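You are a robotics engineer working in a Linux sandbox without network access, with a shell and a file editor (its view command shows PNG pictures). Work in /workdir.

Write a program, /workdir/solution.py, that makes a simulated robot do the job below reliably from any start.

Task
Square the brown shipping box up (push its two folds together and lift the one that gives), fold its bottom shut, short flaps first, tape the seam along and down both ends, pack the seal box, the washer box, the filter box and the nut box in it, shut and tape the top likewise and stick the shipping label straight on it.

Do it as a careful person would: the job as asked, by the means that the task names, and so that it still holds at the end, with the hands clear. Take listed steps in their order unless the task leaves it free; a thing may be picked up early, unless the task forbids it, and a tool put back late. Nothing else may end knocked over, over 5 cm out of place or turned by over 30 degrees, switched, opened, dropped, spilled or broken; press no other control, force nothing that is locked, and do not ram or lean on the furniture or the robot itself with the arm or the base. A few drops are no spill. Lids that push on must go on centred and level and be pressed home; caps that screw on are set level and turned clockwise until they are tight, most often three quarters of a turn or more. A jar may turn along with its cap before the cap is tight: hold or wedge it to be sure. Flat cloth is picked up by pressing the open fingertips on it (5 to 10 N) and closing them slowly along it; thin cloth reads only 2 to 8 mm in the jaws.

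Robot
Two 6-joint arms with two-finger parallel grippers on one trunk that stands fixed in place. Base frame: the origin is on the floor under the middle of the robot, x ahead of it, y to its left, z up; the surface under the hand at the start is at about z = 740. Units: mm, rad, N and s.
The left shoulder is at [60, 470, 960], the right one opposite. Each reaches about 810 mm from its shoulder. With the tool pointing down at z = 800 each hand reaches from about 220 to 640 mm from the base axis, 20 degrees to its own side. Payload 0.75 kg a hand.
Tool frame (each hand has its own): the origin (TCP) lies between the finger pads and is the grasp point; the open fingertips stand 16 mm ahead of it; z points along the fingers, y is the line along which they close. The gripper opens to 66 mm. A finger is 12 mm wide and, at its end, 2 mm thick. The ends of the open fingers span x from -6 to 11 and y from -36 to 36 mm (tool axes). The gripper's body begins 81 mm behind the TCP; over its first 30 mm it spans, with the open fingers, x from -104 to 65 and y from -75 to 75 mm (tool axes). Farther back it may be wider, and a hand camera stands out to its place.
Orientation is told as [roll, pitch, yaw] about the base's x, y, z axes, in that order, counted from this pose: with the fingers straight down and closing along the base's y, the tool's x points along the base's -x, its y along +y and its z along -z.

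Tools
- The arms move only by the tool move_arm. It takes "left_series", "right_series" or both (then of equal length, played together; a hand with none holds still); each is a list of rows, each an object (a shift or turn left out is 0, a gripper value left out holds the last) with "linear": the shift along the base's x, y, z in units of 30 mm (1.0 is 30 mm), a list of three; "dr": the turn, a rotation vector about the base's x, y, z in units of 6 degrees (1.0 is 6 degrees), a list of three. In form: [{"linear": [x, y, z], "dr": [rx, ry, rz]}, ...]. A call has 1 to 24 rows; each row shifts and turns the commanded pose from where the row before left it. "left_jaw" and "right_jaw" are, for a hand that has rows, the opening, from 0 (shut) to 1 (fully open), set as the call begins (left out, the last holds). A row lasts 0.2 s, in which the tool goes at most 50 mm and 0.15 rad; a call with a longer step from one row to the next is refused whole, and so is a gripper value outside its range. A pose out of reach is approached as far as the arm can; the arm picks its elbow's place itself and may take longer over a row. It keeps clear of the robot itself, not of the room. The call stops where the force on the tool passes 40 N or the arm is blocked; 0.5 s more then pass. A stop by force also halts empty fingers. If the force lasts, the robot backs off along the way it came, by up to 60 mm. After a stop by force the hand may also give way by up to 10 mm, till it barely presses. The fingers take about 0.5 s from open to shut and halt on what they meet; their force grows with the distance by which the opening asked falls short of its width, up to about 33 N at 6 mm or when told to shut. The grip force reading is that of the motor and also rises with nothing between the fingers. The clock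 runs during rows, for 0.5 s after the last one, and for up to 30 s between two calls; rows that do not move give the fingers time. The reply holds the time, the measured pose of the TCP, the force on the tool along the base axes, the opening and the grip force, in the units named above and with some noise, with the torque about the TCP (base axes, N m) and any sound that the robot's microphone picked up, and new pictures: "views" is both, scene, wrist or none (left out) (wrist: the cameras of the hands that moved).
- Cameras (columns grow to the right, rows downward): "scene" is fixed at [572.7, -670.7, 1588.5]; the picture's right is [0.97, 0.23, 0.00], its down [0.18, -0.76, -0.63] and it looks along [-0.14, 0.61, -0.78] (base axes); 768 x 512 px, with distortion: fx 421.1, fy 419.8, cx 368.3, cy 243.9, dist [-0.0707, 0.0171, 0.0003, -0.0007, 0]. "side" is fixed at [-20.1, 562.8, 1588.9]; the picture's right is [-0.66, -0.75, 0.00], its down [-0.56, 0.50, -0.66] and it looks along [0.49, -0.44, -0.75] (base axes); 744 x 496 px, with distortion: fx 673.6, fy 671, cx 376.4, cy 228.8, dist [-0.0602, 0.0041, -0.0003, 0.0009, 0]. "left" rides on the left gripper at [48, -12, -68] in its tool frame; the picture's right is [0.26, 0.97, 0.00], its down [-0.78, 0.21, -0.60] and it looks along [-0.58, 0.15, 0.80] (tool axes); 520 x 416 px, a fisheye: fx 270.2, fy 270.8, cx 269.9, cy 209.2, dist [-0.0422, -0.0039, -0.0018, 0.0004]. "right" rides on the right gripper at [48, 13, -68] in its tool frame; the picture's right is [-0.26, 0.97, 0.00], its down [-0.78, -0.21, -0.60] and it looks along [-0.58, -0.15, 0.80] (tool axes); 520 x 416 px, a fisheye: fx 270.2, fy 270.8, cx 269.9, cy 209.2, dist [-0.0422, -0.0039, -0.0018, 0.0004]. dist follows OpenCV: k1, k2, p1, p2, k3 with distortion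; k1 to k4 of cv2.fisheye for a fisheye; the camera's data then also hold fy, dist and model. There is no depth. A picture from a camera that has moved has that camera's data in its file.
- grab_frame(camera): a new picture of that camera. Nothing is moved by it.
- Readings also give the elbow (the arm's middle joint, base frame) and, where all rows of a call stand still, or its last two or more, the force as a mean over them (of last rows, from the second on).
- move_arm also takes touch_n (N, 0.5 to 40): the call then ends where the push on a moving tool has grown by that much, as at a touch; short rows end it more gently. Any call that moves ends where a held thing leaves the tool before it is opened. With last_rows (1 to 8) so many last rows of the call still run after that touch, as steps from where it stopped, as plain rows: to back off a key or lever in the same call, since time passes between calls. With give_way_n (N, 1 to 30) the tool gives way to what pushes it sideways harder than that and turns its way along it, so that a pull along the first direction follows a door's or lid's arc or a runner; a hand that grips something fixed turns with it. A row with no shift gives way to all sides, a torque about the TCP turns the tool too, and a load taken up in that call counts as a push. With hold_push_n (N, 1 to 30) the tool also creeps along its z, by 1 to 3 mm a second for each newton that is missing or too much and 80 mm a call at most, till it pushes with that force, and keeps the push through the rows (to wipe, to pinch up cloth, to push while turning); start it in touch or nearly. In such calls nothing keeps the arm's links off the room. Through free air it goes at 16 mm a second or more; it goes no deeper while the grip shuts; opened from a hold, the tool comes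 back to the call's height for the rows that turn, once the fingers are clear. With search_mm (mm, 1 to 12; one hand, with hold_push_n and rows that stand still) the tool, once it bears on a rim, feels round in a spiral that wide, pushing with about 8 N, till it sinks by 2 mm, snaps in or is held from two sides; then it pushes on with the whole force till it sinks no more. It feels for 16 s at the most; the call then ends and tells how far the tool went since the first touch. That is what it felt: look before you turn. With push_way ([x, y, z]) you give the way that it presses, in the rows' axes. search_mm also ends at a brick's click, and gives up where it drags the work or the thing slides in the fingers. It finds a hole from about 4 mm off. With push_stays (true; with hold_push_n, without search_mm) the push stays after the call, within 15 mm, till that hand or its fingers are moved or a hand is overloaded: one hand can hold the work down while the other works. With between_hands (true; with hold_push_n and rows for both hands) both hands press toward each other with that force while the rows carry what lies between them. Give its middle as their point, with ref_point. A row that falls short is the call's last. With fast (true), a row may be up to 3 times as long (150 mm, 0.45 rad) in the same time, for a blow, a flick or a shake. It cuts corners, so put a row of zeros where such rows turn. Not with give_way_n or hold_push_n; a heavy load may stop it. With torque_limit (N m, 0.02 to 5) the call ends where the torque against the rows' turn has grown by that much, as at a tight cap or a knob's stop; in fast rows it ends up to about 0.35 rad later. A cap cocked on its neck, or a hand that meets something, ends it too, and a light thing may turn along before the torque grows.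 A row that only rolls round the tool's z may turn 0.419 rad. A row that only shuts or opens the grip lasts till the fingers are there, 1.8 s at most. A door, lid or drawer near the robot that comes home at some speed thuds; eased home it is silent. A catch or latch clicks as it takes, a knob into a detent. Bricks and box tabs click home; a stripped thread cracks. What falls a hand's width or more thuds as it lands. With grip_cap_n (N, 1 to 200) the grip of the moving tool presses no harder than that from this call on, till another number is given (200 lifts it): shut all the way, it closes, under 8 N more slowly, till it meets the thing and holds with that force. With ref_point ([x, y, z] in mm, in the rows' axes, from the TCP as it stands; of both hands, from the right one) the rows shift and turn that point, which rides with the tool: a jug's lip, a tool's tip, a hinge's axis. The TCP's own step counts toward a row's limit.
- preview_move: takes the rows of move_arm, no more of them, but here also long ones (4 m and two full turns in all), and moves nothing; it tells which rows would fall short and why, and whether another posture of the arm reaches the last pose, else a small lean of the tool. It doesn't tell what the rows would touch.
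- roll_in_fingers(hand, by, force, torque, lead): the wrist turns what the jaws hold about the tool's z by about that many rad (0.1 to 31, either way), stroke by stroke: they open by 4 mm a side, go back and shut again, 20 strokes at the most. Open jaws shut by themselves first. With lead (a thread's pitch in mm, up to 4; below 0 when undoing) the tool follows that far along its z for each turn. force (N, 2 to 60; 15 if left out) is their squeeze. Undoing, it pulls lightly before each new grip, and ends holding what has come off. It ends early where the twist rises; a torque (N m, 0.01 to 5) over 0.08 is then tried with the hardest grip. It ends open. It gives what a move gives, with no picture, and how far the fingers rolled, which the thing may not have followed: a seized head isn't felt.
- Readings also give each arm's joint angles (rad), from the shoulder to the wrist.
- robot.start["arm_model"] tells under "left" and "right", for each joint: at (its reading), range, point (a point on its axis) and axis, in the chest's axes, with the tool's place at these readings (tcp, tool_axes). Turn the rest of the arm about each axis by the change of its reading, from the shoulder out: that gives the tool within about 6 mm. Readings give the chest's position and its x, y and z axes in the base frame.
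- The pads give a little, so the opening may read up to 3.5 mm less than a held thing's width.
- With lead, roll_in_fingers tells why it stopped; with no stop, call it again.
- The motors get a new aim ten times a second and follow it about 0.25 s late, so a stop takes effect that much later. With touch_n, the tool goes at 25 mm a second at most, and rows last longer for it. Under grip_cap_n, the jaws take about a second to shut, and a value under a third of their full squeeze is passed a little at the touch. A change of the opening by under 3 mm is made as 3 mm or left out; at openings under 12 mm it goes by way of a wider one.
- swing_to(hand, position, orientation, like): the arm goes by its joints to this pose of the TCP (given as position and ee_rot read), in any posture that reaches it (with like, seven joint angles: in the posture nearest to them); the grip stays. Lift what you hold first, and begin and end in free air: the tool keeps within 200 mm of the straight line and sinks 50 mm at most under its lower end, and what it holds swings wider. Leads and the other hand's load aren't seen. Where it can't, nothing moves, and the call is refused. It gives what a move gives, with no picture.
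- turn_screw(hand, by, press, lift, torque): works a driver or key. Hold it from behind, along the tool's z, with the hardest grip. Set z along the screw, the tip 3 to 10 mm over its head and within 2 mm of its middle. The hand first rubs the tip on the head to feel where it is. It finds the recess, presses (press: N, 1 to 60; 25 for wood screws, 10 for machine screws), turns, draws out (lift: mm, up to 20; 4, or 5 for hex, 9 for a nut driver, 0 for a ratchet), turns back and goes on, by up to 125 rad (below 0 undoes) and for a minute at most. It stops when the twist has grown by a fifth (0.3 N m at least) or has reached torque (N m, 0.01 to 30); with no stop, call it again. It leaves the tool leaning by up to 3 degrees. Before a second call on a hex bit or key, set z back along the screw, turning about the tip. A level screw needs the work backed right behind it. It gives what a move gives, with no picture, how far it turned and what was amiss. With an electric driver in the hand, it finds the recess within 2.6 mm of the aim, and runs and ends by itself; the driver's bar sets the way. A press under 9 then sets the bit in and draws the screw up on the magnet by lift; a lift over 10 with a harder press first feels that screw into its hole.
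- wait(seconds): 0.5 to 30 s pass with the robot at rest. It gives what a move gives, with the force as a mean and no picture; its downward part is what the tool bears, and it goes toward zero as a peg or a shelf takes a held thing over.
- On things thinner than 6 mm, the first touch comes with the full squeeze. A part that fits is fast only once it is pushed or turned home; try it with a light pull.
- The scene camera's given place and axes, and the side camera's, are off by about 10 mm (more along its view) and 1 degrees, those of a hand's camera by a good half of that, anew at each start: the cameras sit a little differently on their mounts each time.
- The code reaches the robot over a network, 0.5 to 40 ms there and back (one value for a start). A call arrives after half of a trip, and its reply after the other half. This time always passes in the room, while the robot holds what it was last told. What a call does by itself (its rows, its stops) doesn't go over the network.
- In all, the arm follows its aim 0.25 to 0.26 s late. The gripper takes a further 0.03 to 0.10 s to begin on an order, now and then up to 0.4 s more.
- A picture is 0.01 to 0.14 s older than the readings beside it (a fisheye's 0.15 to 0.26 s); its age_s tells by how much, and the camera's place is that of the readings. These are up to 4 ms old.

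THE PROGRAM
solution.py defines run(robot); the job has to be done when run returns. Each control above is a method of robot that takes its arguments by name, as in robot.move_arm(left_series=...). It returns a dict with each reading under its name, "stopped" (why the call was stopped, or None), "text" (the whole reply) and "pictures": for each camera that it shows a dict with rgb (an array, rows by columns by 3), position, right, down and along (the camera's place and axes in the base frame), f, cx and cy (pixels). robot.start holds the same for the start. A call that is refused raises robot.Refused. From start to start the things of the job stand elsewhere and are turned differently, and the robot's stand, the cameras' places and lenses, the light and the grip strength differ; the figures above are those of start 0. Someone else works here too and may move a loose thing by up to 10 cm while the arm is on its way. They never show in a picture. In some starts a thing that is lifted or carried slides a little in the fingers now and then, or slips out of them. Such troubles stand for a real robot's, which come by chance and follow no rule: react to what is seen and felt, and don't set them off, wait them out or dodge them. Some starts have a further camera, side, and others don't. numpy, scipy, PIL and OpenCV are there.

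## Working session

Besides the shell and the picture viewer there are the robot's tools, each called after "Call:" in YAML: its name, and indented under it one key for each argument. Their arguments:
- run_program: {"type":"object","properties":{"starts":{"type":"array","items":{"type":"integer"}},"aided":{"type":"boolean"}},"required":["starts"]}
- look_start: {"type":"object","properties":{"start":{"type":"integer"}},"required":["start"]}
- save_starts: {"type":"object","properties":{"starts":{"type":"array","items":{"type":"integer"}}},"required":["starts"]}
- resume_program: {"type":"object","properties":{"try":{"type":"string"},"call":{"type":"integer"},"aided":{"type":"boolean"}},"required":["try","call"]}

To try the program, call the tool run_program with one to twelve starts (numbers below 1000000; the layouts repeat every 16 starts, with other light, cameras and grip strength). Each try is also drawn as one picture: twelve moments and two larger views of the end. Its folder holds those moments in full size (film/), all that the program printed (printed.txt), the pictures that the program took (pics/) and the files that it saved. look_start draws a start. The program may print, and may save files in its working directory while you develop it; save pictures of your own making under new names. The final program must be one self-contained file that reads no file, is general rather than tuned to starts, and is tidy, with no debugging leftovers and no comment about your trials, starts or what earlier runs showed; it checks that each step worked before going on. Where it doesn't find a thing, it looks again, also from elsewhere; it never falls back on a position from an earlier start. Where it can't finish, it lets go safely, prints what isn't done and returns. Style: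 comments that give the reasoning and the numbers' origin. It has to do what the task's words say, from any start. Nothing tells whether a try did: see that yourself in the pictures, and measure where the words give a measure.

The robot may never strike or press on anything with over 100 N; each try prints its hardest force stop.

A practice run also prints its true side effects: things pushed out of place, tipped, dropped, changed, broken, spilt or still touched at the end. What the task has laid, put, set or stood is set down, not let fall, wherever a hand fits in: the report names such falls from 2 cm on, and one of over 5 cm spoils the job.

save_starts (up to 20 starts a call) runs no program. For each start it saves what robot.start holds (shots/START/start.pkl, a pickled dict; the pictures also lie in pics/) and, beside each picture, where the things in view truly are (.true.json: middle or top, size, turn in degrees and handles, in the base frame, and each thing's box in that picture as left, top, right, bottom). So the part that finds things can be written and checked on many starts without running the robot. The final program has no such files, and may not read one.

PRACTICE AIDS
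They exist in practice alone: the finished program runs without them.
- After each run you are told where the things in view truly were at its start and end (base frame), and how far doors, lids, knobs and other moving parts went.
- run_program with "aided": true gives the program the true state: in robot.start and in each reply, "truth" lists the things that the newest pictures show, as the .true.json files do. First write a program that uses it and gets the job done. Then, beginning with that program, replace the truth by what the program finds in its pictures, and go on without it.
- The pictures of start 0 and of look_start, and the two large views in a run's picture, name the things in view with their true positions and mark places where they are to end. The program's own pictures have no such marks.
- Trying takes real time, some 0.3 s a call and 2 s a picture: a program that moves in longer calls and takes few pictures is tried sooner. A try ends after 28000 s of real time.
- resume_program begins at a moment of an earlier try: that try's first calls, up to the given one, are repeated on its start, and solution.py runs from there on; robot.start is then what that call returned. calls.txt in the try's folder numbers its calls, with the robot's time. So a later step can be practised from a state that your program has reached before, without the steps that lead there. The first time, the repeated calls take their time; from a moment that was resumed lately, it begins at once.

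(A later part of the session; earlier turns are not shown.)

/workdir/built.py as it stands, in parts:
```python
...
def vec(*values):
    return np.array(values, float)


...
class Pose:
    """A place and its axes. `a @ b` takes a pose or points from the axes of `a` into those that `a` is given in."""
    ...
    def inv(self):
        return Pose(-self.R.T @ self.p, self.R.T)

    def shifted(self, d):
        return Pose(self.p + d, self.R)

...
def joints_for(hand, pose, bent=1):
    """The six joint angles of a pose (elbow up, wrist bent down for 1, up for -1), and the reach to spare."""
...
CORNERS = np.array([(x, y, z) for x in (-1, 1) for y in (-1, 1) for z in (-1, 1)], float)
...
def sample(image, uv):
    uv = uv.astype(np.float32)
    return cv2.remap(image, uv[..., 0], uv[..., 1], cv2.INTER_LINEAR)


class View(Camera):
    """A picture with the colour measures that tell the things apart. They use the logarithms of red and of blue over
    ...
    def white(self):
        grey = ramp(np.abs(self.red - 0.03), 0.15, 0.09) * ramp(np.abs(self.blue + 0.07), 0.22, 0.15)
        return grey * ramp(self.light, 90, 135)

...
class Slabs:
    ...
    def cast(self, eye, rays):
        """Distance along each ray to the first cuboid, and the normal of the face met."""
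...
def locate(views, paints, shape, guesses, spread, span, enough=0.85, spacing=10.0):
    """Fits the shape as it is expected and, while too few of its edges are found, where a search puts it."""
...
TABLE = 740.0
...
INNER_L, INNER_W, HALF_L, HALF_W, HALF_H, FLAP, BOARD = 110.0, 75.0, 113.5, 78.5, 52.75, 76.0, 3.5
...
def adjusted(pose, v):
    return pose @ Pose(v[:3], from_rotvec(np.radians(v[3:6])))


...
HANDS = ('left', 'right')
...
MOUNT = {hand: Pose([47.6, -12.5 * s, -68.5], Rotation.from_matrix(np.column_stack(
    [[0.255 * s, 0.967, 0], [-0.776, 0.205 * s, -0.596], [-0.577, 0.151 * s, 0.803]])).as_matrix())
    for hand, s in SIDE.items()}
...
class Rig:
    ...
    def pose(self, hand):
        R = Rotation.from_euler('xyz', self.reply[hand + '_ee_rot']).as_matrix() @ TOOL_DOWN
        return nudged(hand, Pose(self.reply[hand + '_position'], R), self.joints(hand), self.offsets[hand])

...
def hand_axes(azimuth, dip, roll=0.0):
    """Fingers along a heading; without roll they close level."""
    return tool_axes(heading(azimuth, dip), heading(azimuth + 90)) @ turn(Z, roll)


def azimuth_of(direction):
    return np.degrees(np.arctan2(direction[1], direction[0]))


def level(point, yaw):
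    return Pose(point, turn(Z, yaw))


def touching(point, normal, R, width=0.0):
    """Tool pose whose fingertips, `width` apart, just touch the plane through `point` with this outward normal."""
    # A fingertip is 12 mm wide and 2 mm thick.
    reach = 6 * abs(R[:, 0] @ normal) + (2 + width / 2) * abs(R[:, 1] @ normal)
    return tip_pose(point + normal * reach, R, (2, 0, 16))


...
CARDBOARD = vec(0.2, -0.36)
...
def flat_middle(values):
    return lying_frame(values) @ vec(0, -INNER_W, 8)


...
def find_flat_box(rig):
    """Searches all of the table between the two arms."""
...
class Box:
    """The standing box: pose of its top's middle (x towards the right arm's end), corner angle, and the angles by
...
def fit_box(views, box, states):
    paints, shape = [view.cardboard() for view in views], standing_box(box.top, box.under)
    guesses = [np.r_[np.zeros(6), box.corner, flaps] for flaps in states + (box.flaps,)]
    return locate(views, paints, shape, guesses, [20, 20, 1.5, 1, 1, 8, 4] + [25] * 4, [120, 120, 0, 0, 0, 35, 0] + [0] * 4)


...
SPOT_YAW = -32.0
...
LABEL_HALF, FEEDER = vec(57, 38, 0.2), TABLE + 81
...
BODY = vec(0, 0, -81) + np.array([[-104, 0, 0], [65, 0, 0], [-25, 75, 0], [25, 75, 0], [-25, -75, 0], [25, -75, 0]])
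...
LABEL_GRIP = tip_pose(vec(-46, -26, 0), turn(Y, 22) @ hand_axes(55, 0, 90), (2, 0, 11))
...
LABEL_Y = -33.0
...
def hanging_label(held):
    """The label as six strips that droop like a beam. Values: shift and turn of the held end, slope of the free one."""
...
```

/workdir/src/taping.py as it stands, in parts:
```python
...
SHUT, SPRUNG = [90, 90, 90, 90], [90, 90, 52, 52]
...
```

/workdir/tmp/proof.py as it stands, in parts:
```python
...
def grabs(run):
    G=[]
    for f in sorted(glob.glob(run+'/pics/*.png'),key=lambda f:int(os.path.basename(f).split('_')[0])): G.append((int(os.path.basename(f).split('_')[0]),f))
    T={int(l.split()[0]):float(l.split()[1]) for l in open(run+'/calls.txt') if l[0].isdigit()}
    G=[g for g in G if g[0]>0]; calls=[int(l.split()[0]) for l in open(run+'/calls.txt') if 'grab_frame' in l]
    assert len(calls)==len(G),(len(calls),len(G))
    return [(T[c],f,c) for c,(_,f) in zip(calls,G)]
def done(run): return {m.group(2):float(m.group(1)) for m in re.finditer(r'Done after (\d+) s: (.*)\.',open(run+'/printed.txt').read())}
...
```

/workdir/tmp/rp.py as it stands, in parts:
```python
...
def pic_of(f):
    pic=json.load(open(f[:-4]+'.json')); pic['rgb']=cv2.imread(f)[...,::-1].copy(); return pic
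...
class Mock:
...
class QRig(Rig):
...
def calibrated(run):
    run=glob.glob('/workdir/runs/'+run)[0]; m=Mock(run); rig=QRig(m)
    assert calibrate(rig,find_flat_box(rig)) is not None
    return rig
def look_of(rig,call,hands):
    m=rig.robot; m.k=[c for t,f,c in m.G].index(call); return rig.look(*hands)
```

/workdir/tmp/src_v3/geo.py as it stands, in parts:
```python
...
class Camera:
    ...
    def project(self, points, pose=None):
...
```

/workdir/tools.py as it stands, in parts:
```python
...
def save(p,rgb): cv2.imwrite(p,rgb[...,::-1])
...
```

View /workdir/tmp/v.png

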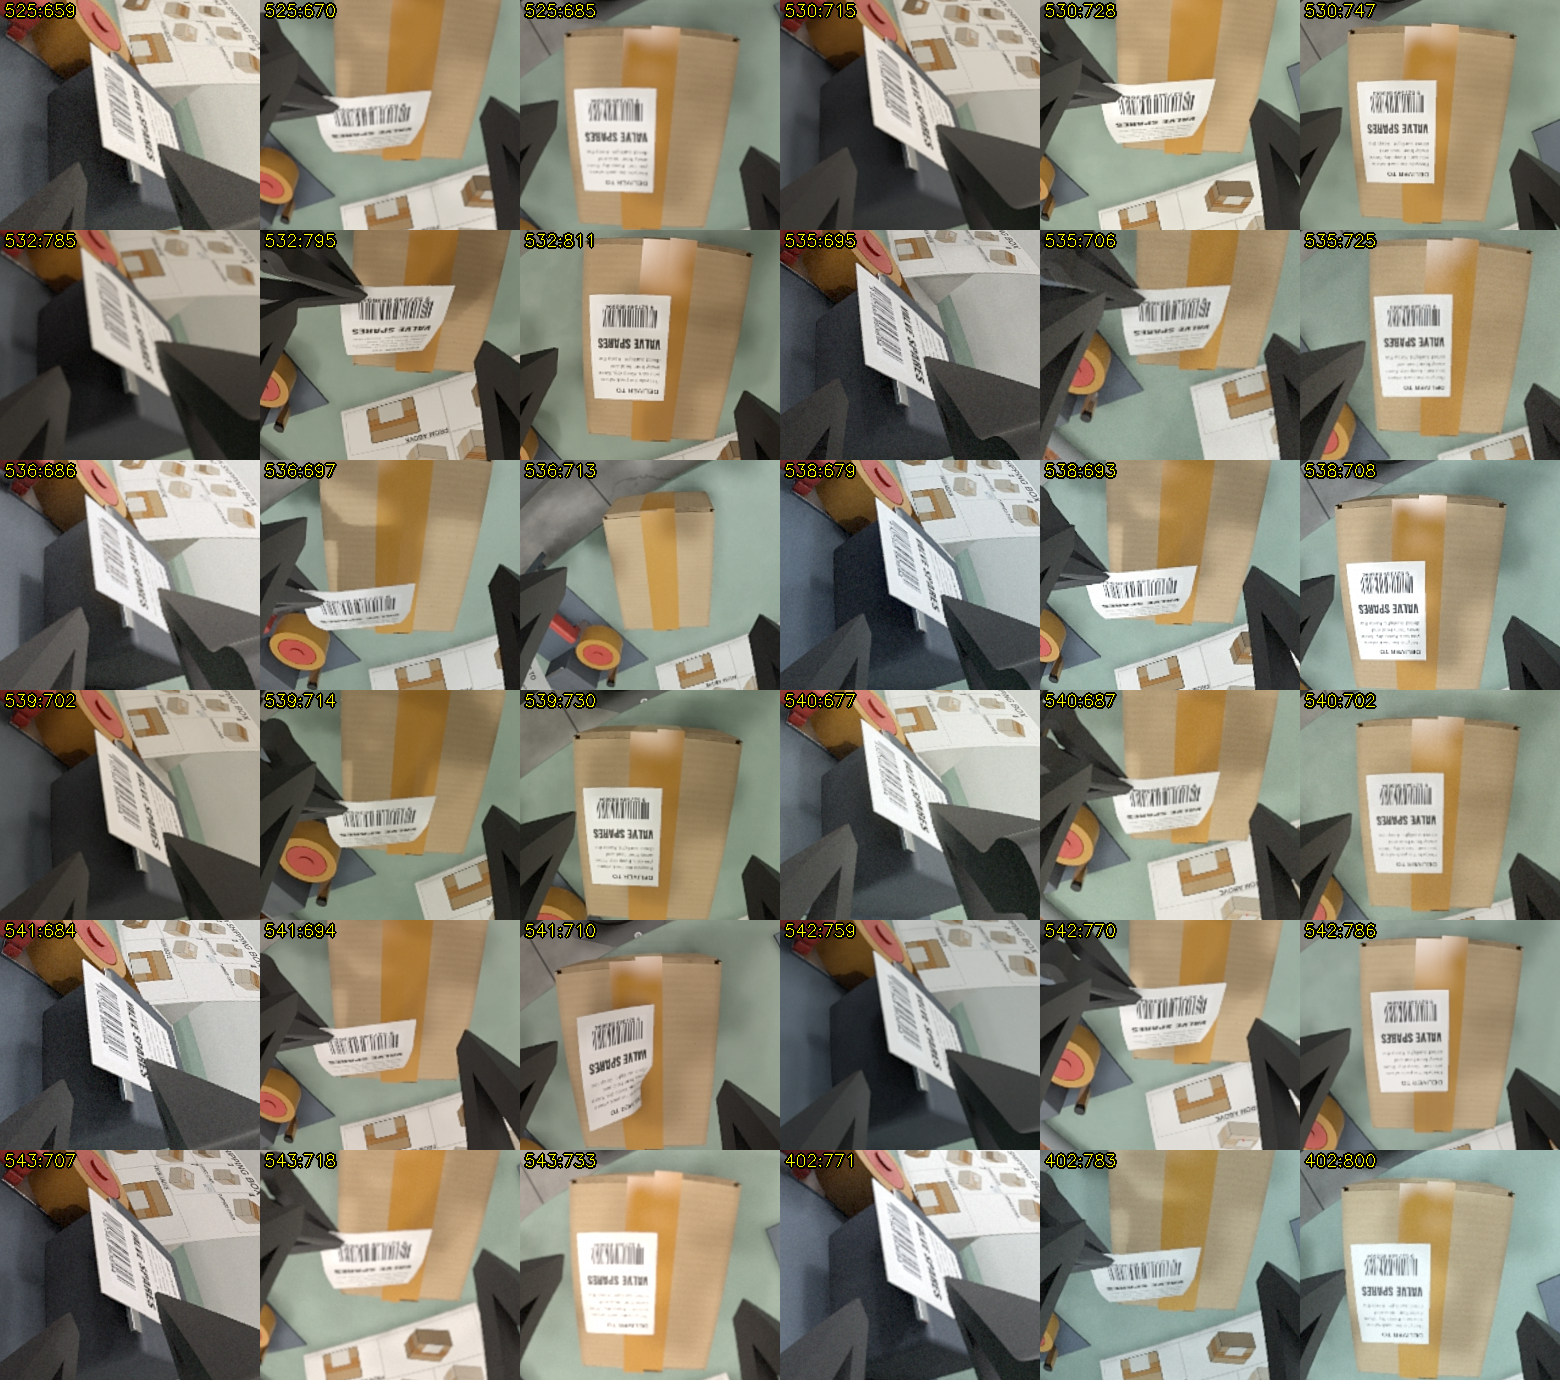

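```bash
cd /workdir && nproc && cat > tmp/lab2.py <<'EOF'
import sys; sys.path.insert(0,"/workdir/tmp")
from rp import *
from multiprocessing import Pool
def one(run):
    full='/workdir/runs/'+run
    G,D=grabs(full),done(full)
    if 'tape the top' not in D: return run
    rig=calibrated(run)
    g=[(t,f,c) for t,f,c in G if t>D['tape the top']+0.6]
    k=[i for i in range(2,len(g)-3) if 'right' in os.path.basename(g[i-1][1]) and 'right' in os.path.basename(g[i-2][1]) and 'left' in os.path.basename(g[i][1]) and g[i+1][2]!=g[i][2]+1][0]
    c0=[g[i][2] for i in range(k) if 'left' in os.path.basename(g[i][1])][-1]
    box=Box(level([400,-20,TABLE+2*HALF_H],SPOT_YAW),90,SHUT,90); fit=fit_box(look_of(rig,c0,HANDS),box,(SHUT,))
    top=adjusted(box.top,fit.x); top=level(top.p,azimuth_of(top.R[:,0]))
    views=look_of(rig,g[k][2],['left'])
    held=top@Pose(LABEL_Y*Y)@Pose([14,0,105])@Pose([-LABEL_HALF[0],0,4])
    f=locate(views,[views[0].white()],hanging_label(held),[[0,0,0,-6,0,yaw,42] for yaw in (0,12,-12)],[6,6,3,5,4,10,10],[15,15,0,0,0,25,0],enough=0.7,spacing=4)
    first,*_,last=top.inv()@hanging_label(held)(f.x[None]).p[0]
    cam=top.inv()@views[0].pose.p
    return '%s top %s %.0f q %.2f x %s last %s cam %s'%(run,np.round(top.p[:2]),azimuth_of(top.R[:,0]),f.quality,np.round(f.x),np.round(last),np.round(cam))
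if __name__=='__main__':
    import warnings; warnings.simplefilter('ignore')
    runs=sorted(os.path.basename(r) for a in sys.argv[1:] for r in glob.glob('/workdir/runs/%s_start*'%a))
    with Pool(2) as p:
        for o in p.map(one,runs): print(o)
EOF
./py tmp/lab2.py 110 109; ls runs/110_start536/film runs/110_start541/film; cat dev2.py | head -120
```

```text
2
109_start402 top [399. -23.] -31 q 0.70 x [ -2.   0.  -1. -10.  -1.   5.  39.] last [ 43. -35.  53.] cam [-136.  -15.  246.]
109_start408 top [413. -42.] -30 q 0.87 x [  1.   2.   0. -10.  -4.   4.  41.] last [ 47. -34.  55.] cam [-149.  -10.  238.]
109_start513 top [401.  -1.] -30 q 0.70 x [ -1.   1.  -1. -10.  -1.   5.  39.] last [ 43. -34.  52.] cam [-125.  -31.  257.]
109_start514 top [402.  -9.] -30 q 0.68 x [ 0. -2.  0. -9. -1.  4. 39.] last [ 45. -38.  54.] cam [-122.  -22.  250.]
109_start515 top [400. -15.] -28 q 0.69 x [ -4.   2.  -1. -10.  -1.   4.  39.] last [ 41. -35.  53.] cam [-131.  -14.  254.]
109_start517 top [399. -24.] -29 q 0.68 x [  2.   1.  -0. -10.  -2.   4.  40.] last [ 47. -35.  54.] cam [-136.  -10.  238.]
109_start518 top [399.  26.] -29 q 0.89 x [-1.  7.  1. -9. -3.  4. 40.] last [ 44. -29.  56.] cam [-106.  -35.  270.]
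109_start519 top [401.  25.] -31 q 0.88 x [ -3.   4.   1. -10.  -3.   4.  41.] last [ 42. -34.  55.] cam [-111.  -37.  270.]
109_start520 top [411. -35.] -28 q 0.76 x [  1.   1.   0. -10.  -2.   4.  40.] last [ 46. -36.  54.] cam [-141.    5.  244.]
109_start521 top [401. -18.] -31 q 0.72 x [ 0.  2. -0. -9. -2.  4. 39.] last [ 46. -34.  54.] cam [-132.  -26.  262.]
109_start525
109_start526 top [401.   0.] -31 q 0.89 x [ -2.   8.   1. -10.  -3.   4.  40.] last [ 43. -29.  56.] cam [-124.  -33.  263.]
110_start525 top [400. -19.] -31 q 0.70 x [ -0.   2.   0. -10.  -2.   5.  39.] last [ 45. -33.  55.] cam [-125.  -17.  245.]
110_start528
110_start530 top [402. -10.] -30 q 0.82 x [-2.  3.  1. -9. -2.  4. 40.] last [ 43. -34.  55.] cam [-122.  -19.  256.]
110_start532 top [401.  28.] -32 q 0.88 x [  0.   1.  -1. -10.  -1.   3.  39.] last [ 45. -37.  53.] cam [-105.  -33.  263.]
110_start535 top [400.  20.] -30 q 0.88 x [ -1.  -2.  -0. -10.  -2.   4.  40.] last [ 44. -39.  54.] cam [-111.  -34.  270.]
110_start536 top [409. -45.] -30 q 0.89 x [ -0.   4.   1. -10.  -4.   4.  42.] last [ 45. -32.  56.] cam [-145.   -4.  236.]
110_start538 top [399. -19.] -30 q 0.71 x [  2.   3.   1. -10.  -2.   4.  41.] last [ 47. -34.  55.] cam [-134.  -11.  250.]
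110_start539 top [400. -28.] -31 q 0.69 x [ 1.  2.  1. -9. -2.  5. 40.] last [ 46. -33.  55.] cam [-137.  -21.  250.]
110_start540 top [403.   2.] -28 q 0.74 x [-0.  3.  1. -9. -2.  4. 40.] last [ 44. -33.  54.] cam [-127.  -22.  264.]
110_start541 top [399. -22.] -29 q 0.71 x [ -2.   1.   0. -10.  -2.   5.  40.] last [ 44. -34.  55.] cam [-141.   -8.  255.]
110_start542 top [399.  13.] -29 q 0.87 x [ -0.   5.   0. -10.  -1.   4.  39.] last [ 44. -32.  54.] cam [-117.  -25.  270.]
110_start543 top [398. -12.] -31 q 0.70 x [ -1.   2.   0. -10.  -1.   4.  39.] last [ 44. -34.  54.] cam [-125.  -19.  256.]
runs/110_start536/film:
00_0s.png
01_38s.png
02_74s.png
03_136s.png
04_195s.png
05_271s.png
06_341s.png
07_475s.png
08_654s.png
09_809s.png
10_949s.png
11_1056s.png

runs/110_start541/film:
00_0s.png
01_38s.png
02_75s.png
03_135s.png
04_191s.png
05_268s.png
06_369s.png
07_518s.png
08_710s.png
09_831s.png
10_971s.png
11_1136s.png
from dev import *
from seeing import *
import json,time,traceback
def truth_of(rig): return getattr(rig,'truth',{})
class Spy:
    """passes calls on, keeps the newest truth and counts"""
    def __init__(self,robot): self._r=robot; self.start=robot.start; self.Refused=robot.Refused; self.n=0; self.T={}; self.last=robot.start
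    def __getattr__(self,name):
        f=getattr(self._r,name)
        def call(**k):
            r=f(**k); self.n+=1
            if r.get('truth'): self.T.update(things(r)); self.now=things(r)
            if 'left_position' in r: self.last=r
            for l in r.get('text','').split('\n'):
                if l.startswith('heard') and not set(l[7:].split(', '))<={'rip','snap'} or 'slip' in l or 'left the' in l or 'leaves' in l: P('   HEARD',l[:120])
            return r
        return call
import camtools
class LRig(Rig):
    nlook=0
    def force(self,hand): return vec(*self.reply[hand+'_force'])
    def play(self,paths,jaws=None,**o):
        fr=[f for f in traceback.extract_stack() if '/src/' in f.filename and 'motion' not in f.filename or f.filename.endswith('built.py') and f.name not in dir(Rig)]
        at=(fr[-1].name,fr[-1].lineno) if fr else ''
        if traceback.extract_stack()[-2].name=='travel':
            for h,p in paths.items():
                z=[q.p[2] for q in p]; lo=min(self.aim[h].p[2],z[-1])
                if min(z)<lo-25 and min(z)<1000: P('   DIP',at,h,'%.0f under %.0f at'%(lo-min(z),lo),f0(p[int(np.argmin(z))].p))
        try: Rig.play(self,paths,jaws,**o)
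        except Snag as e:
            P('   STOP',at,str(e)[:70],{h:f0(np.degrees(self.joints(h))) for h in paths}); raise
        short=[k[:40]+':'+str(v)[:60] for k,v in self.reply.items() if ' hand' in k]
        if short: P('   SHORT',at,short)
    def reach(self,*a,**k):
        try: Rig.reach(self,*a,**k)
        except Snag as e:
            if 'its place' in str(e): P('   SNAG reach',traceback.extract_stack()[-2].name,traceback.extract_stack()[-2].lineno)
            raise
    def gunlog(self,T,G):
        import exp3
        K=exp3.gun_pose(self); I=self.robot.T; side='bottom' if T.p[2]>880 else 'top'
        c,m=T.inv()@(self.aim['right']@G.inv()).p,T.inv()@(self.pose('right')@G.inv()).p; t=vec(0,0,0); dl=0; sh=vec(0,0)
        if K is not None and 'front %s flap'%side in I and 'back %s flap'%side in I:
            a,b=vec(*I['front %s flap'%side]['centre']),vec(*I['back %s flap'%side]['centre']); yaw=(I['brown shipping box']['yaw']+32+45)%90-45-32
            B=level([*(a+b)[:2]/2,919.75 if side=='bottom' else 845.5],yaw); g=K.inv()@self.pose('right'); t=B.inv()@K.p; dl=np.degrees(np.arctan2(-g.R[2,2],g.R[0,2])); sh=(T.inv()@B.p)[:2]
        heard=''.join(l[7:] for l in self.reply['text'].split('\n') if l.startswith('heard')); tilt=0 if K is None else np.degrees(np.arctan2((T.R.T@K.R[:,0])[0],-K.R[2,0]))
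        P('   tk c%-16s m%-16s t%-16s%1s box%s dl%.0f w%.1f tilt%.0f F%s %s'%(f0(c),f0(m),f0(t),'S' if 'snap' in self.reply['text'] else '',f0(sh),dl,self.width('right'),tilt,f0(T.R.T@self.force('right')),heard))
    def rolled(self,F):
        I=things(self.reply); b=I.get('brown shipping box')
        k=[k for k in ('front top flap','back top flap') if k in I]
        if not b or not k: return '?'
        w=I.get('back wall') if k[0][0]=='b' else b
        if not w: return '?'
        d=F.R.T@(vec(*I[k[0]]['centre'])-w['centre']); c=F.inv()@vec(*b['centre'])
        if os.environ.get('FILM'): self.robot.grab_frame(camera='scene')
        return 'roll %.0f ctr %s F %s %s'%(np.degrees(np.arctan2(d[0],-d[2])),f0(c),f0(F.R.T@self.force('left')),f0(F.R.T@self.force('right')))
    def packed(self,T):
        I=self.robot.T; b=I['inside']; B=level([*b['top'][:2],T.p[2]],b['yaw']); B=B if B.R[0,0]*T.R[0,0]+B.R[1,0]*T.R[1,0]>0 else B@Pose(R=turn(Z,180))
        P('   in box',' '.join('%s %s y%.0f t%d'%(k[:3],f0(B.inv()@vec(*t['centre'])),(t['yaw']-azimuth_of(B.R[:,0])+45)%180-45,t['tilt']) for k,t in I.items() if k in('seal box','washer box','filter box','nut box','shipping label') and np.linalg.norm(vec(*t['centre'])-T.p)<150))
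    def griplog(self,G):
        import exp3; self.track=[]
        P('   seen grip',f1(G.p),'delta %.1f'%np.degrees(np.arctan2(-G.R[2,2],G.R[0,2])),'twist %.1f'%np.degrees(np.arcsin(G.R[1,2]))); exp3.true_grip(self)
    def look(self,*hands):
        views=Rig.look(self,*hands); os.makedirs('looks',exist_ok=True); LRig.nlook+=1
        pickle.dump(dict(hands=hands,truth=dict(self.robot.T),t=self.reply['t'],tool={h:(self.pose(h).p,self.pose(h).R) for h in HANDS},
            views=[(dict({k:v for k,v in w.pic.items() if k!='rgb'},png=cv2.imencode('.png',w.rgb)[1]),w.pose.p,w.pose.R,self.slack,self.cast[h]) for h,w in zip(hands,views)]),open('looks/%03d.pk'%LRig.nlook,'wb'))
        return views
    def seen(self,what,views,fit):
        P('  see#%d'%LRig.nlook,what,'q%.2f n%d'%(fit.quality,fit.found),f0(fit.x),'|',tstr(self.robot.now if hasattr(self.robot,'now') else {},what))
    def note(self,tag,*more):
        if more: return P(tag,*[f1(m) if isinstance(m,np.ndarray) and m.ndim==1 else ('%.1f'%m if isinstance(m,float) else m) for m in more])
        P(tag,' '.join('%s e%s F%s'%(h[0],f0(self.pose(h).p-self.aim[h].p),f0(self.force(h))) for h in HANDS),tstr(things(self.reply),'box'))
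def tstr(T,what):
    if 'box' in what and not any(n in what for n in ('seal','washer','filter','nut')):
        b=T.get('brown shipping box',{}); w=T.get('left wall',{}).get('now') or (180-T['back wall']['now'] if 'back wall' in T else -1)
        return '%s y%s t%s c%.0f '%(f0(b.get('centre',[])),b.get('yaw'),b.get('tilt'),w)+' '.join('%s=%.0f'%(k[0]+k.split()[1][0],T[k]['now']) for k in sorted(T,key=lambda k:(k.split()+[''])[1]+k) if k.endswith('flap') and abs(T[k]['now'])>1.5)
    for k,t in T.items():
        if 'centre' in t and k.split()[-2:]==what.split()[-2:] or ('label' in what and 'label' in k): return '%s y%s t%s'%(f0(t['centre']),t['yaw'],t['tilt'])
    return ''
def load_look(run,n):
    import glob
    d=pickle.load(open(glob.glob('/workdir/runs/%s/looks/%03d.pk'%(run if '_' in run else run+'*',n))[0],'rb')); views=[]
    for pic,p,R,slack,cast in d['views']:
        w=View(dict(pic,rgb=cv2.imdecode(pic['png'],1)),slack,cast); w.pose=Pose(p,R); views.append(w)
    return views,d
NAMES='survey square_box stand_up fold1 tape1 turn_over pack fold2 tape2 stick_label'.split()
def drive(robot,resume=None,until=None,steps=None):
    """resume: (run folder, step name)"""
    import main
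    spy=Spy(robot); job=main.Job(LRig(spy)); steps=steps or list(zip(NAMES,[s for _,s in main.STEPS])); names=[n for n,_ in steps]
    first=0
    if resume:
        S=pickle.load(open('/workdir/runs/%s/ck_%s.pk'%resume,'rb')); job.__dict__.update(S['job']); job.rig.__dict__.update(S['rig']); first=names.index(resume[1]) if resume[1] in names else 0
    try:
        for name,s in steps[first:]+[('end',main.clear_hands)]:
            job.rig.wait(0.5)
            pickle.dump(dict(t=job.rig.reply['t'],job={k:v for k,v in job.__dict__.items() if k!='rig'},rig={k:v for k,v in job.rig.__dict__.items() if k not in('robot','reply','views')}),open('ck_%s.pk'%name,'wb'))
            P('=== %s t%.0f n%d'%(name,job.rig.reply['t'],spy.n))
            if name==until: break
            s(job)
    except Trouble as e: P('TROUBLE',e)
    except Exception: P(traceback.format_exc()[-900:])
```

```bash
cd /workdir && grep -n "def hand_axes" -A12 src/geo.py; grep -n "def touching" -A14 src/boxwork.py; grep -n "def park" -A10 src/boxwork.py; sed -n 33,42p src/boxwork.py; grep -n "def finger_edges" -B3 -A22 src/shapes.py; cat > tmp/cast.py <<'EOF'
import sys; sys.path.insert(0,"/workdir/tmp")
from rp import *
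from multiprocessing import Pool
def one(run):
    full='/workdir/runs/'+run; G=grabs(full); out=[]
    m=Mock(full); rig=QRig(m); flat=find_flat_box(rig); k0=m.k
    for h,side in (('left',0),('right',1)):
        tint=[]
        for j in range(4):
            v=View(pic_of(G[k0+2*j+side][1]),(1,1)); uv=v.project(flat_middle(flat)+50*CORNERS[None]*[1,2,0]); tint.append([np.median(sample(t,uv)) for t in (v.red,v.blue)])
        true=np.median(tint,0)-CARDBOARD
        v=View(pic_of(G[side][1]),(1,1)); s=v.image.sum(-1)
        br=(s>np.percentile(s,97)); white=[np.median(t[br]) for t in (v.red,v.blue)]; sat=(v.image[br].max(-1)>250).mean()
        H,W=s.shape; yy,xx=np.mgrid[:H,:W]; circ=np.hypot(xx-v.c[0],yy-v.c[1])<250
        dark=circ&(yy>H*0.55)&(v.light<70)&(v.light>12); mean=np.log(v.image[dark].mean(0)); fing=[mean[0]-mean[1],mean[2]-mean[1]]
        gw=np.log(v.image[circ].mean(0)); gw=[gw[0]-gw[1],gw[2]-gw[1]]
        out.append(np.r_[true,white,fing,gw,sat,v.light[dark].mean()])
    return run,out
if __name__=='__main__':
    import warnings; warnings.simplefilter('ignore')
    runs=sorted(os.path.basename(r) for a in sys.argv[1:] for r in glob.glob('/workdir/runs/%s_start*'%a))
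    with Pool(2) as p: R=p.map(one,runs)
    A=np.array([o for r,oo in R for o in oo]); np.save('/workdir/tmp/cast.npy',A)
    np.set_printoptions(precision=3,suppress=True,linewidth=150)
    print('true sd',A[:,:2].std(0),'range',A[:,:2].min(0),A[:,:2].max(0))
    for n,k in (('white',2),('finger',4),('grey world',6)):
        d=A[:,k:k+2]-A[:,:2]; print(n,'mean',d.mean(0),'sd',d.std(0),'max',np.abs(d-d.mean(0)).max(0),'r-b max',np.abs((d-d.mean(0))@[1,-1]).max())
    for r,oo in R:
        for o in oo:
            if abs(o[0]-o[1])>0.17: print(r,o)
EOF
time ./py tmp/cast.py 107 108 109 110
```

```text
21:def touching(point, normal, R, width=0.0):
22-    """Tool pose whose fingertips, `width` apart, just touch the plane through `point` with this outward normal."""
23-    # A fingertip is 12 mm wide and 2 mm thick.
24-    reach = 6 * abs(R[:, 0] @ normal) + (2 + width / 2) * abs(R[:, 1] @ normal)
25-    return tip_pose(point + normal * reach, R, (2, 0, 16))
26-
27-
28-def apart(a, b):
29-    """Distance (mm) and angle (degrees) between two poses."""
30-    return np.linalg.norm(a.p - b.p), np.degrees(np.linalg.norm(rotvec(a.R @ b.R.T)))
31-
32-
33-def first_in_reach(hand, poses):
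34-    """The first pose that leaves the arm 10 mm of reach and its joints 2 degrees, or else the last one."""
35-    for pose in poses:
42:def park(rig, *hands):
43-    """Out of the other hand's way, higher than anything on the table."""
44-    for _ in range(3):
45-        with suppress(Snag):
46-            return rig.travel(**{h: Pose([320, 400 * SIDE[h], 1100], hand_axes(-20 * SIDE[h], 75)) for h in hands})
47-
48-
49-def withdraw(rig, height):
50-    """After a snag: lets go of what the fingers may hold, and takes both hands straight up."""
51-    rig.anchor(*HANDS)
52-    for _ in range(3):
def first_in_reach(hand, poses):
    """The first pose that leaves the arm 10 mm of reach and its joints 2 degrees, or else the last one."""
    for pose in poses:
        q, spare = joints_for(hand, pose)
        if spare > 10 and np.all(np.abs(q - (JOINT_HIGH + JOINT_LOW) / 2) < (JOINT_HIGH - JOINT_LOW) / 2 - 0.035):
            break
    return pose


def park(rig, *hands):
73-TAPE_RUN = ((-33, 34, 0), -62, (38, 0.5, 24))
74-
75-
76:def finger_edges(width):
77-    """The open fingers' outline as their own camera sees it: the end, the pad's far edge and the back's near edge."""
78-    lines = []
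79-    for s in (-1, 1):
80-        y = s * width / 2
81-        lines += [((-0.6, y, 16), (6.8, y, 16), Z), ((-2.3, y + s * 0.2, 14), (-17.3, y + s * 4.0, -29), -X),
82-                  ((8.2, y + s * 3.0, 14), (15.1, y + s * 16.5, -19), s * Y)]
83-    edges = strokes(lines, 1.5)
84-    return lambda v: Wire(np.zeros((len(v), 3)), np.tile(np.eye(3), (len(v), 1, 1)), *edges)
true sd [0.044 0.049] range [-0.127 -0.149] [0.172 0.122]
white mean [ 0.027 -0.071] sd [0.014 0.02 ] max [0.058 0.046] r-b max 0.07589150631489841
finger mean [ 0.025 -0.114] sd [0.025 0.023] max [0.084 0.079] r-b max 0.15754275186918681
grey world mean [ 0.038 -0.165] sd [0.019 0.013] max [0.045 0.03 ] r-b max 0.07353453004422303
107_start307 [-0.083  0.114 -0.041  0.018 -0.079  0.006 -0.026 -0.074  0.001 30.186]
107_start319 [-0.087  0.105 -0.048  0.015 -0.113  0.021 -0.077 -0.037  0.    27.191]
107_start319 [-0.074  0.102 -0.039  0.01  -0.085 -0.001 -0.037 -0.073  0.    26.376]
108_start319 [-0.087  0.105 -0.048  0.015 -0.111  0.021 -0.077 -0.036  0.    27.4  ]
108_start319 [-0.076  0.107 -0.039  0.01  -0.086 -0.002 -0.037 -0.073  0.    26.524]
108_start402 [-0.126  0.118 -0.071  0.001 -0.137  0.012 -0.113 -0.05   0.    31.425]
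109_start402 [-0.127  0.118 -0.071  0.001 -0.137  0.012 -0.113 -0.05   0.    31.201]
109_start514 [-0.055  0.122 -0.02   0.015 -0.05   0.044 -0.047 -0.033  0.    28.393]
110_start528 [ 0.172 -0.149  0.182 -0.176  0.27  -0.342  0.214 -0.305  0.    28.167]
110_start538 [-0.081  0.114 -0.04   0.006 -0.092  0.001 -0.048 -0.073  0.    26.333]
real	0m10.921s
user	0m20.460s
sys	0m0.841s
```

```bash
cd /workdir && grep -n "def hand_axes" -A12 src/*.py | cut -d- -f3- ; cat > tmp/pin.py <<'EOF'
import sys
sys.path.insert(0,'/workdir'); sys.path.insert(0,'/workdir/src')
from main import *
for c in ((409,-45),(415,-55),(400,-20),(400,30)):
    top=level([*c,TABLE+2*HALF_H],-30)@Pose(LABEL_Y*Y)
    for az,x in ((-30,25),(-30,35),(-45,30),(-15,30)):
        row=[]
        for dip in (66,60,55,50,45):
            p=top@touching(vec(x,0,0),Z,hand_axes(az,dip),44)
            q,sp=joints_for('left',p); q2,sp2=joints_for('left',p.shifted(50*Z))
            row.append('%d: %4.0f/%4.0f q5 %.2f q4 %.2f'%(dip,sp,sp2,q[4],q[3]))
        print(c,az,x,' | '.join(row))
R=hand_axes(-30,50); print(np.round(R,2)); g=Pose([2,0,20])@LABEL_GRIP; print(g.p,np.round(g.R,2)); print(np.round(g@BODY)); print(np.round(g@MOUNT['right'].p))
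p=touching(vec(30,0,0),Z,R,44); print(np.round(p@BODY),np.round(p@MOUNT['left'].p))
EOF
./py tmp/pin.py
```

```text
src/boxwork.py:8:def hand_axes(azimuth, dip, roll=0.0):
    """Fingers along a heading; without roll they close level."""
    return tool_axes(heading(azimuth, dip), heading(azimuth + 90)) @ turn(Z, roll)


def azimuth_of(direction):
    return np.degrees(np.arctan2(direction[1], direction[0]))


def level(point, yaw):
    return Pose(point, turn(Z, yaw))


(409, -45) -30 25 66:   26/  17 q5 1.00 q4 0.02 | 60:   47/  38 q5 0.78 q4 0.04 | 55:   64/  56 q5 0.61 q4 0.05 | 50:   81/  73 q5 0.45 q4 0.08 | 45:   96/  89 q5 0.30 q4 0.14
(409, -45) -30 35 66:   17/   8 q5 1.06 q4 0.03 | 60:   39/  30 q5 0.82 q4 0.04 | 55:   56/  47 q5 0.65 q4 0.06 | 50:   72/  64 q5 0.48 q4 0.09 | 45:   87/  80 q5 0.33 q4 0.14
(409, -45) -45 30 66:   17/   8 q5 1.09 q4 0.16 | 60:   37/  28 q5 0.87 q4 0.24 | 55:   53/  45 q5 0.71 q4 0.33 | 50:   68/  61 q5 0.58 q4 0.46 | 45:   82/  76 q5 0.46 q4 0.66
(409, -45) -15 30 66:   20/  10 q5 1.06 q4 -0.11 | 60:   40/  31 q5 0.83 q4 -0.17 | 55:   57/  49 q5 0.67 q4 -0.24 | 50:   72/  65 q5 0.52 q4 -0.35 | 45:   87/  80 q5 0.39 q4 -0.53
(415, -55) -30 25 66:   15/   5 q5 1.08 q4 0.02 | 60:   36/  27 q5 0.83 q4 0.03 | 55:   53/  45 q5 0.66 q4 0.05 | 50:   69/  62 q5 0.49 q4 0.07 | 45:   84/  78 q5 0.33 q4 0.12
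(415, -55) -30 35 66:    6/  -3 q5 1.16 q4 0.03 | 60:   27/  18 q5 0.88 q4 0.04 | 55:   44/  36 q5 0.69 q4 0.05 | 50:   60/  53 q5 0.52 q4 0.08 | 45:   75/  69 q5 0.36 q4 0.13
(415, -55) -45 30 66:    6/  -3 q5 1.18 q4 0.15 | 60:   26/  17 q5 0.92 q4 0.22 | 55:   42/  34 q5 0.76 q4 0.31 | 50:   57/  49 q5 0.62 q4 0.43 | 45:   71/  64 q5 0.49 q4 0.61
(415, -55) -15 30 66:    8/  -1 q5 1.14 q4 -0.11 | 60:   29/  20 q5 0.89 q4 -0.16 | 55:   45/  37 q5 0.72 q4 -0.23 | 50:   61/  53 q5 0.56 q4 -0.33 | 45:   75/  69 q5 0.42 q4 -0.49
(400, -20) -30 25 66:   52/  42 q5 0.89 q4 0.03 | 60:   73/  64 q5 0.69 q4 0.05 | 55:   90/  81 q5 0.53 q4 0.07 | 50:  106/  98 q5 0.38 q4 0.12 | 45:  121/ 114 q5 0.23 q4 0.22
(400, -20) -30 35 66:   43/  33 q5 0.92 q4 0.04 | 60:   64/  55 q5 0.72 q4 0.05 | 55:   81/  73 q5 0.56 q4 0.08 | 50:   97/  89 q5 0.41 q4 0.12 | 45:  112/ 106 q5 0.26 q4 0.22
(400, -20) -45 30 66:   42/  33 q5 0.96 q4 0.18 | 60:   62/  53 q5 0.77 q4 0.27 | 55:   78/  70 q5 0.64 q4 0.38 | 50:   93/  86 q5 0.52 q4 0.54 | 45:  107/ 101 q5 0.42 q4 0.78
(400, -20) -15 30 66:   45/  36 q5 0.93 q4 -0.12 | 60:   66/  57 q5 0.73 q4 -0.18 | 55:   83/  74 q5 0.58 q4 -0.26 | 50:   98/  91 q5 0.45 q4 -0.39 | 45:  113/ 106 q5 0.32 q4 -0.63
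(400, 30) -30 25 66:   92/  81 q5 0.76 q4 0.07 | 60:  113/ 103 q5 0.58 q4 0.11 | 55:  130/ 121 q5 0.43 q4 0.17 | 50:  147/ 138 q5 0.29 q4 0.29 | 45:  162/ 154 q5 0.16 q4 0.62
(400, 30) -30 35 66:   83/  73 q5 0.79 q4 0.07 | 60:  104/  94 q5 0.60 q4 0.11 | 55:  121/ 112 q5 0.46 q4 0.17 | 50:  138/ 129 q5 0.31 q4 0.29 | 45:  153/ 145 q5 0.18 q4 0.58
(400, 30) -45 30 66:   82/  71 q5 0.83 q4 0.23 | 60:  101/  91 q5 0.68 q4 0.35 | 55:  117/ 108 q5 0.56 q4 0.49 | 50:  132/ 123 q5 0.47 q4 0.70 | 45:  145/ 138 q5 0.40 q4 1.00
(400, 30) -15 30 66:   87/  76 q5 0.78 q4 -0.11 | 60:  108/  98 q5 0.60 q4 -0.17 | 55:  125/ 115 q5 0.46 q4 -0.26 | 50:  141/ 132 q5 0.33 q4 -0.42 | 45:  156/ 148 q5 0.21 q4 -0.79
[[-0.66  0.5   0.56]
 [ 0.38  0.87 -0.32]
 [-0.64  0.   -0.77]]
[-48.33090982 -36.15782536  21.74980115] [[-0.76  0.37  0.53]
 [ 0.57  0.    0.82]
 [ 0.31  0.93 -0.21]]
[[ -12. -162.    7.]
 [-141.  -65.   59.]
 [ -44. -117.  101.]
 [ -82.  -88.  116.]
 [-101. -117.  -38.]
 [-138.  -88.  -23.]]
[-116.  -65.   63.]
[[ 46.  -9. 146.]
 [-66.  55.  38.]
 [ 31.  86.  96.]
 [ -2. 105.  63.]
 [-44. -44.  96.]
 [-77. -25.  63.]] [-54.  34.  39.]
```

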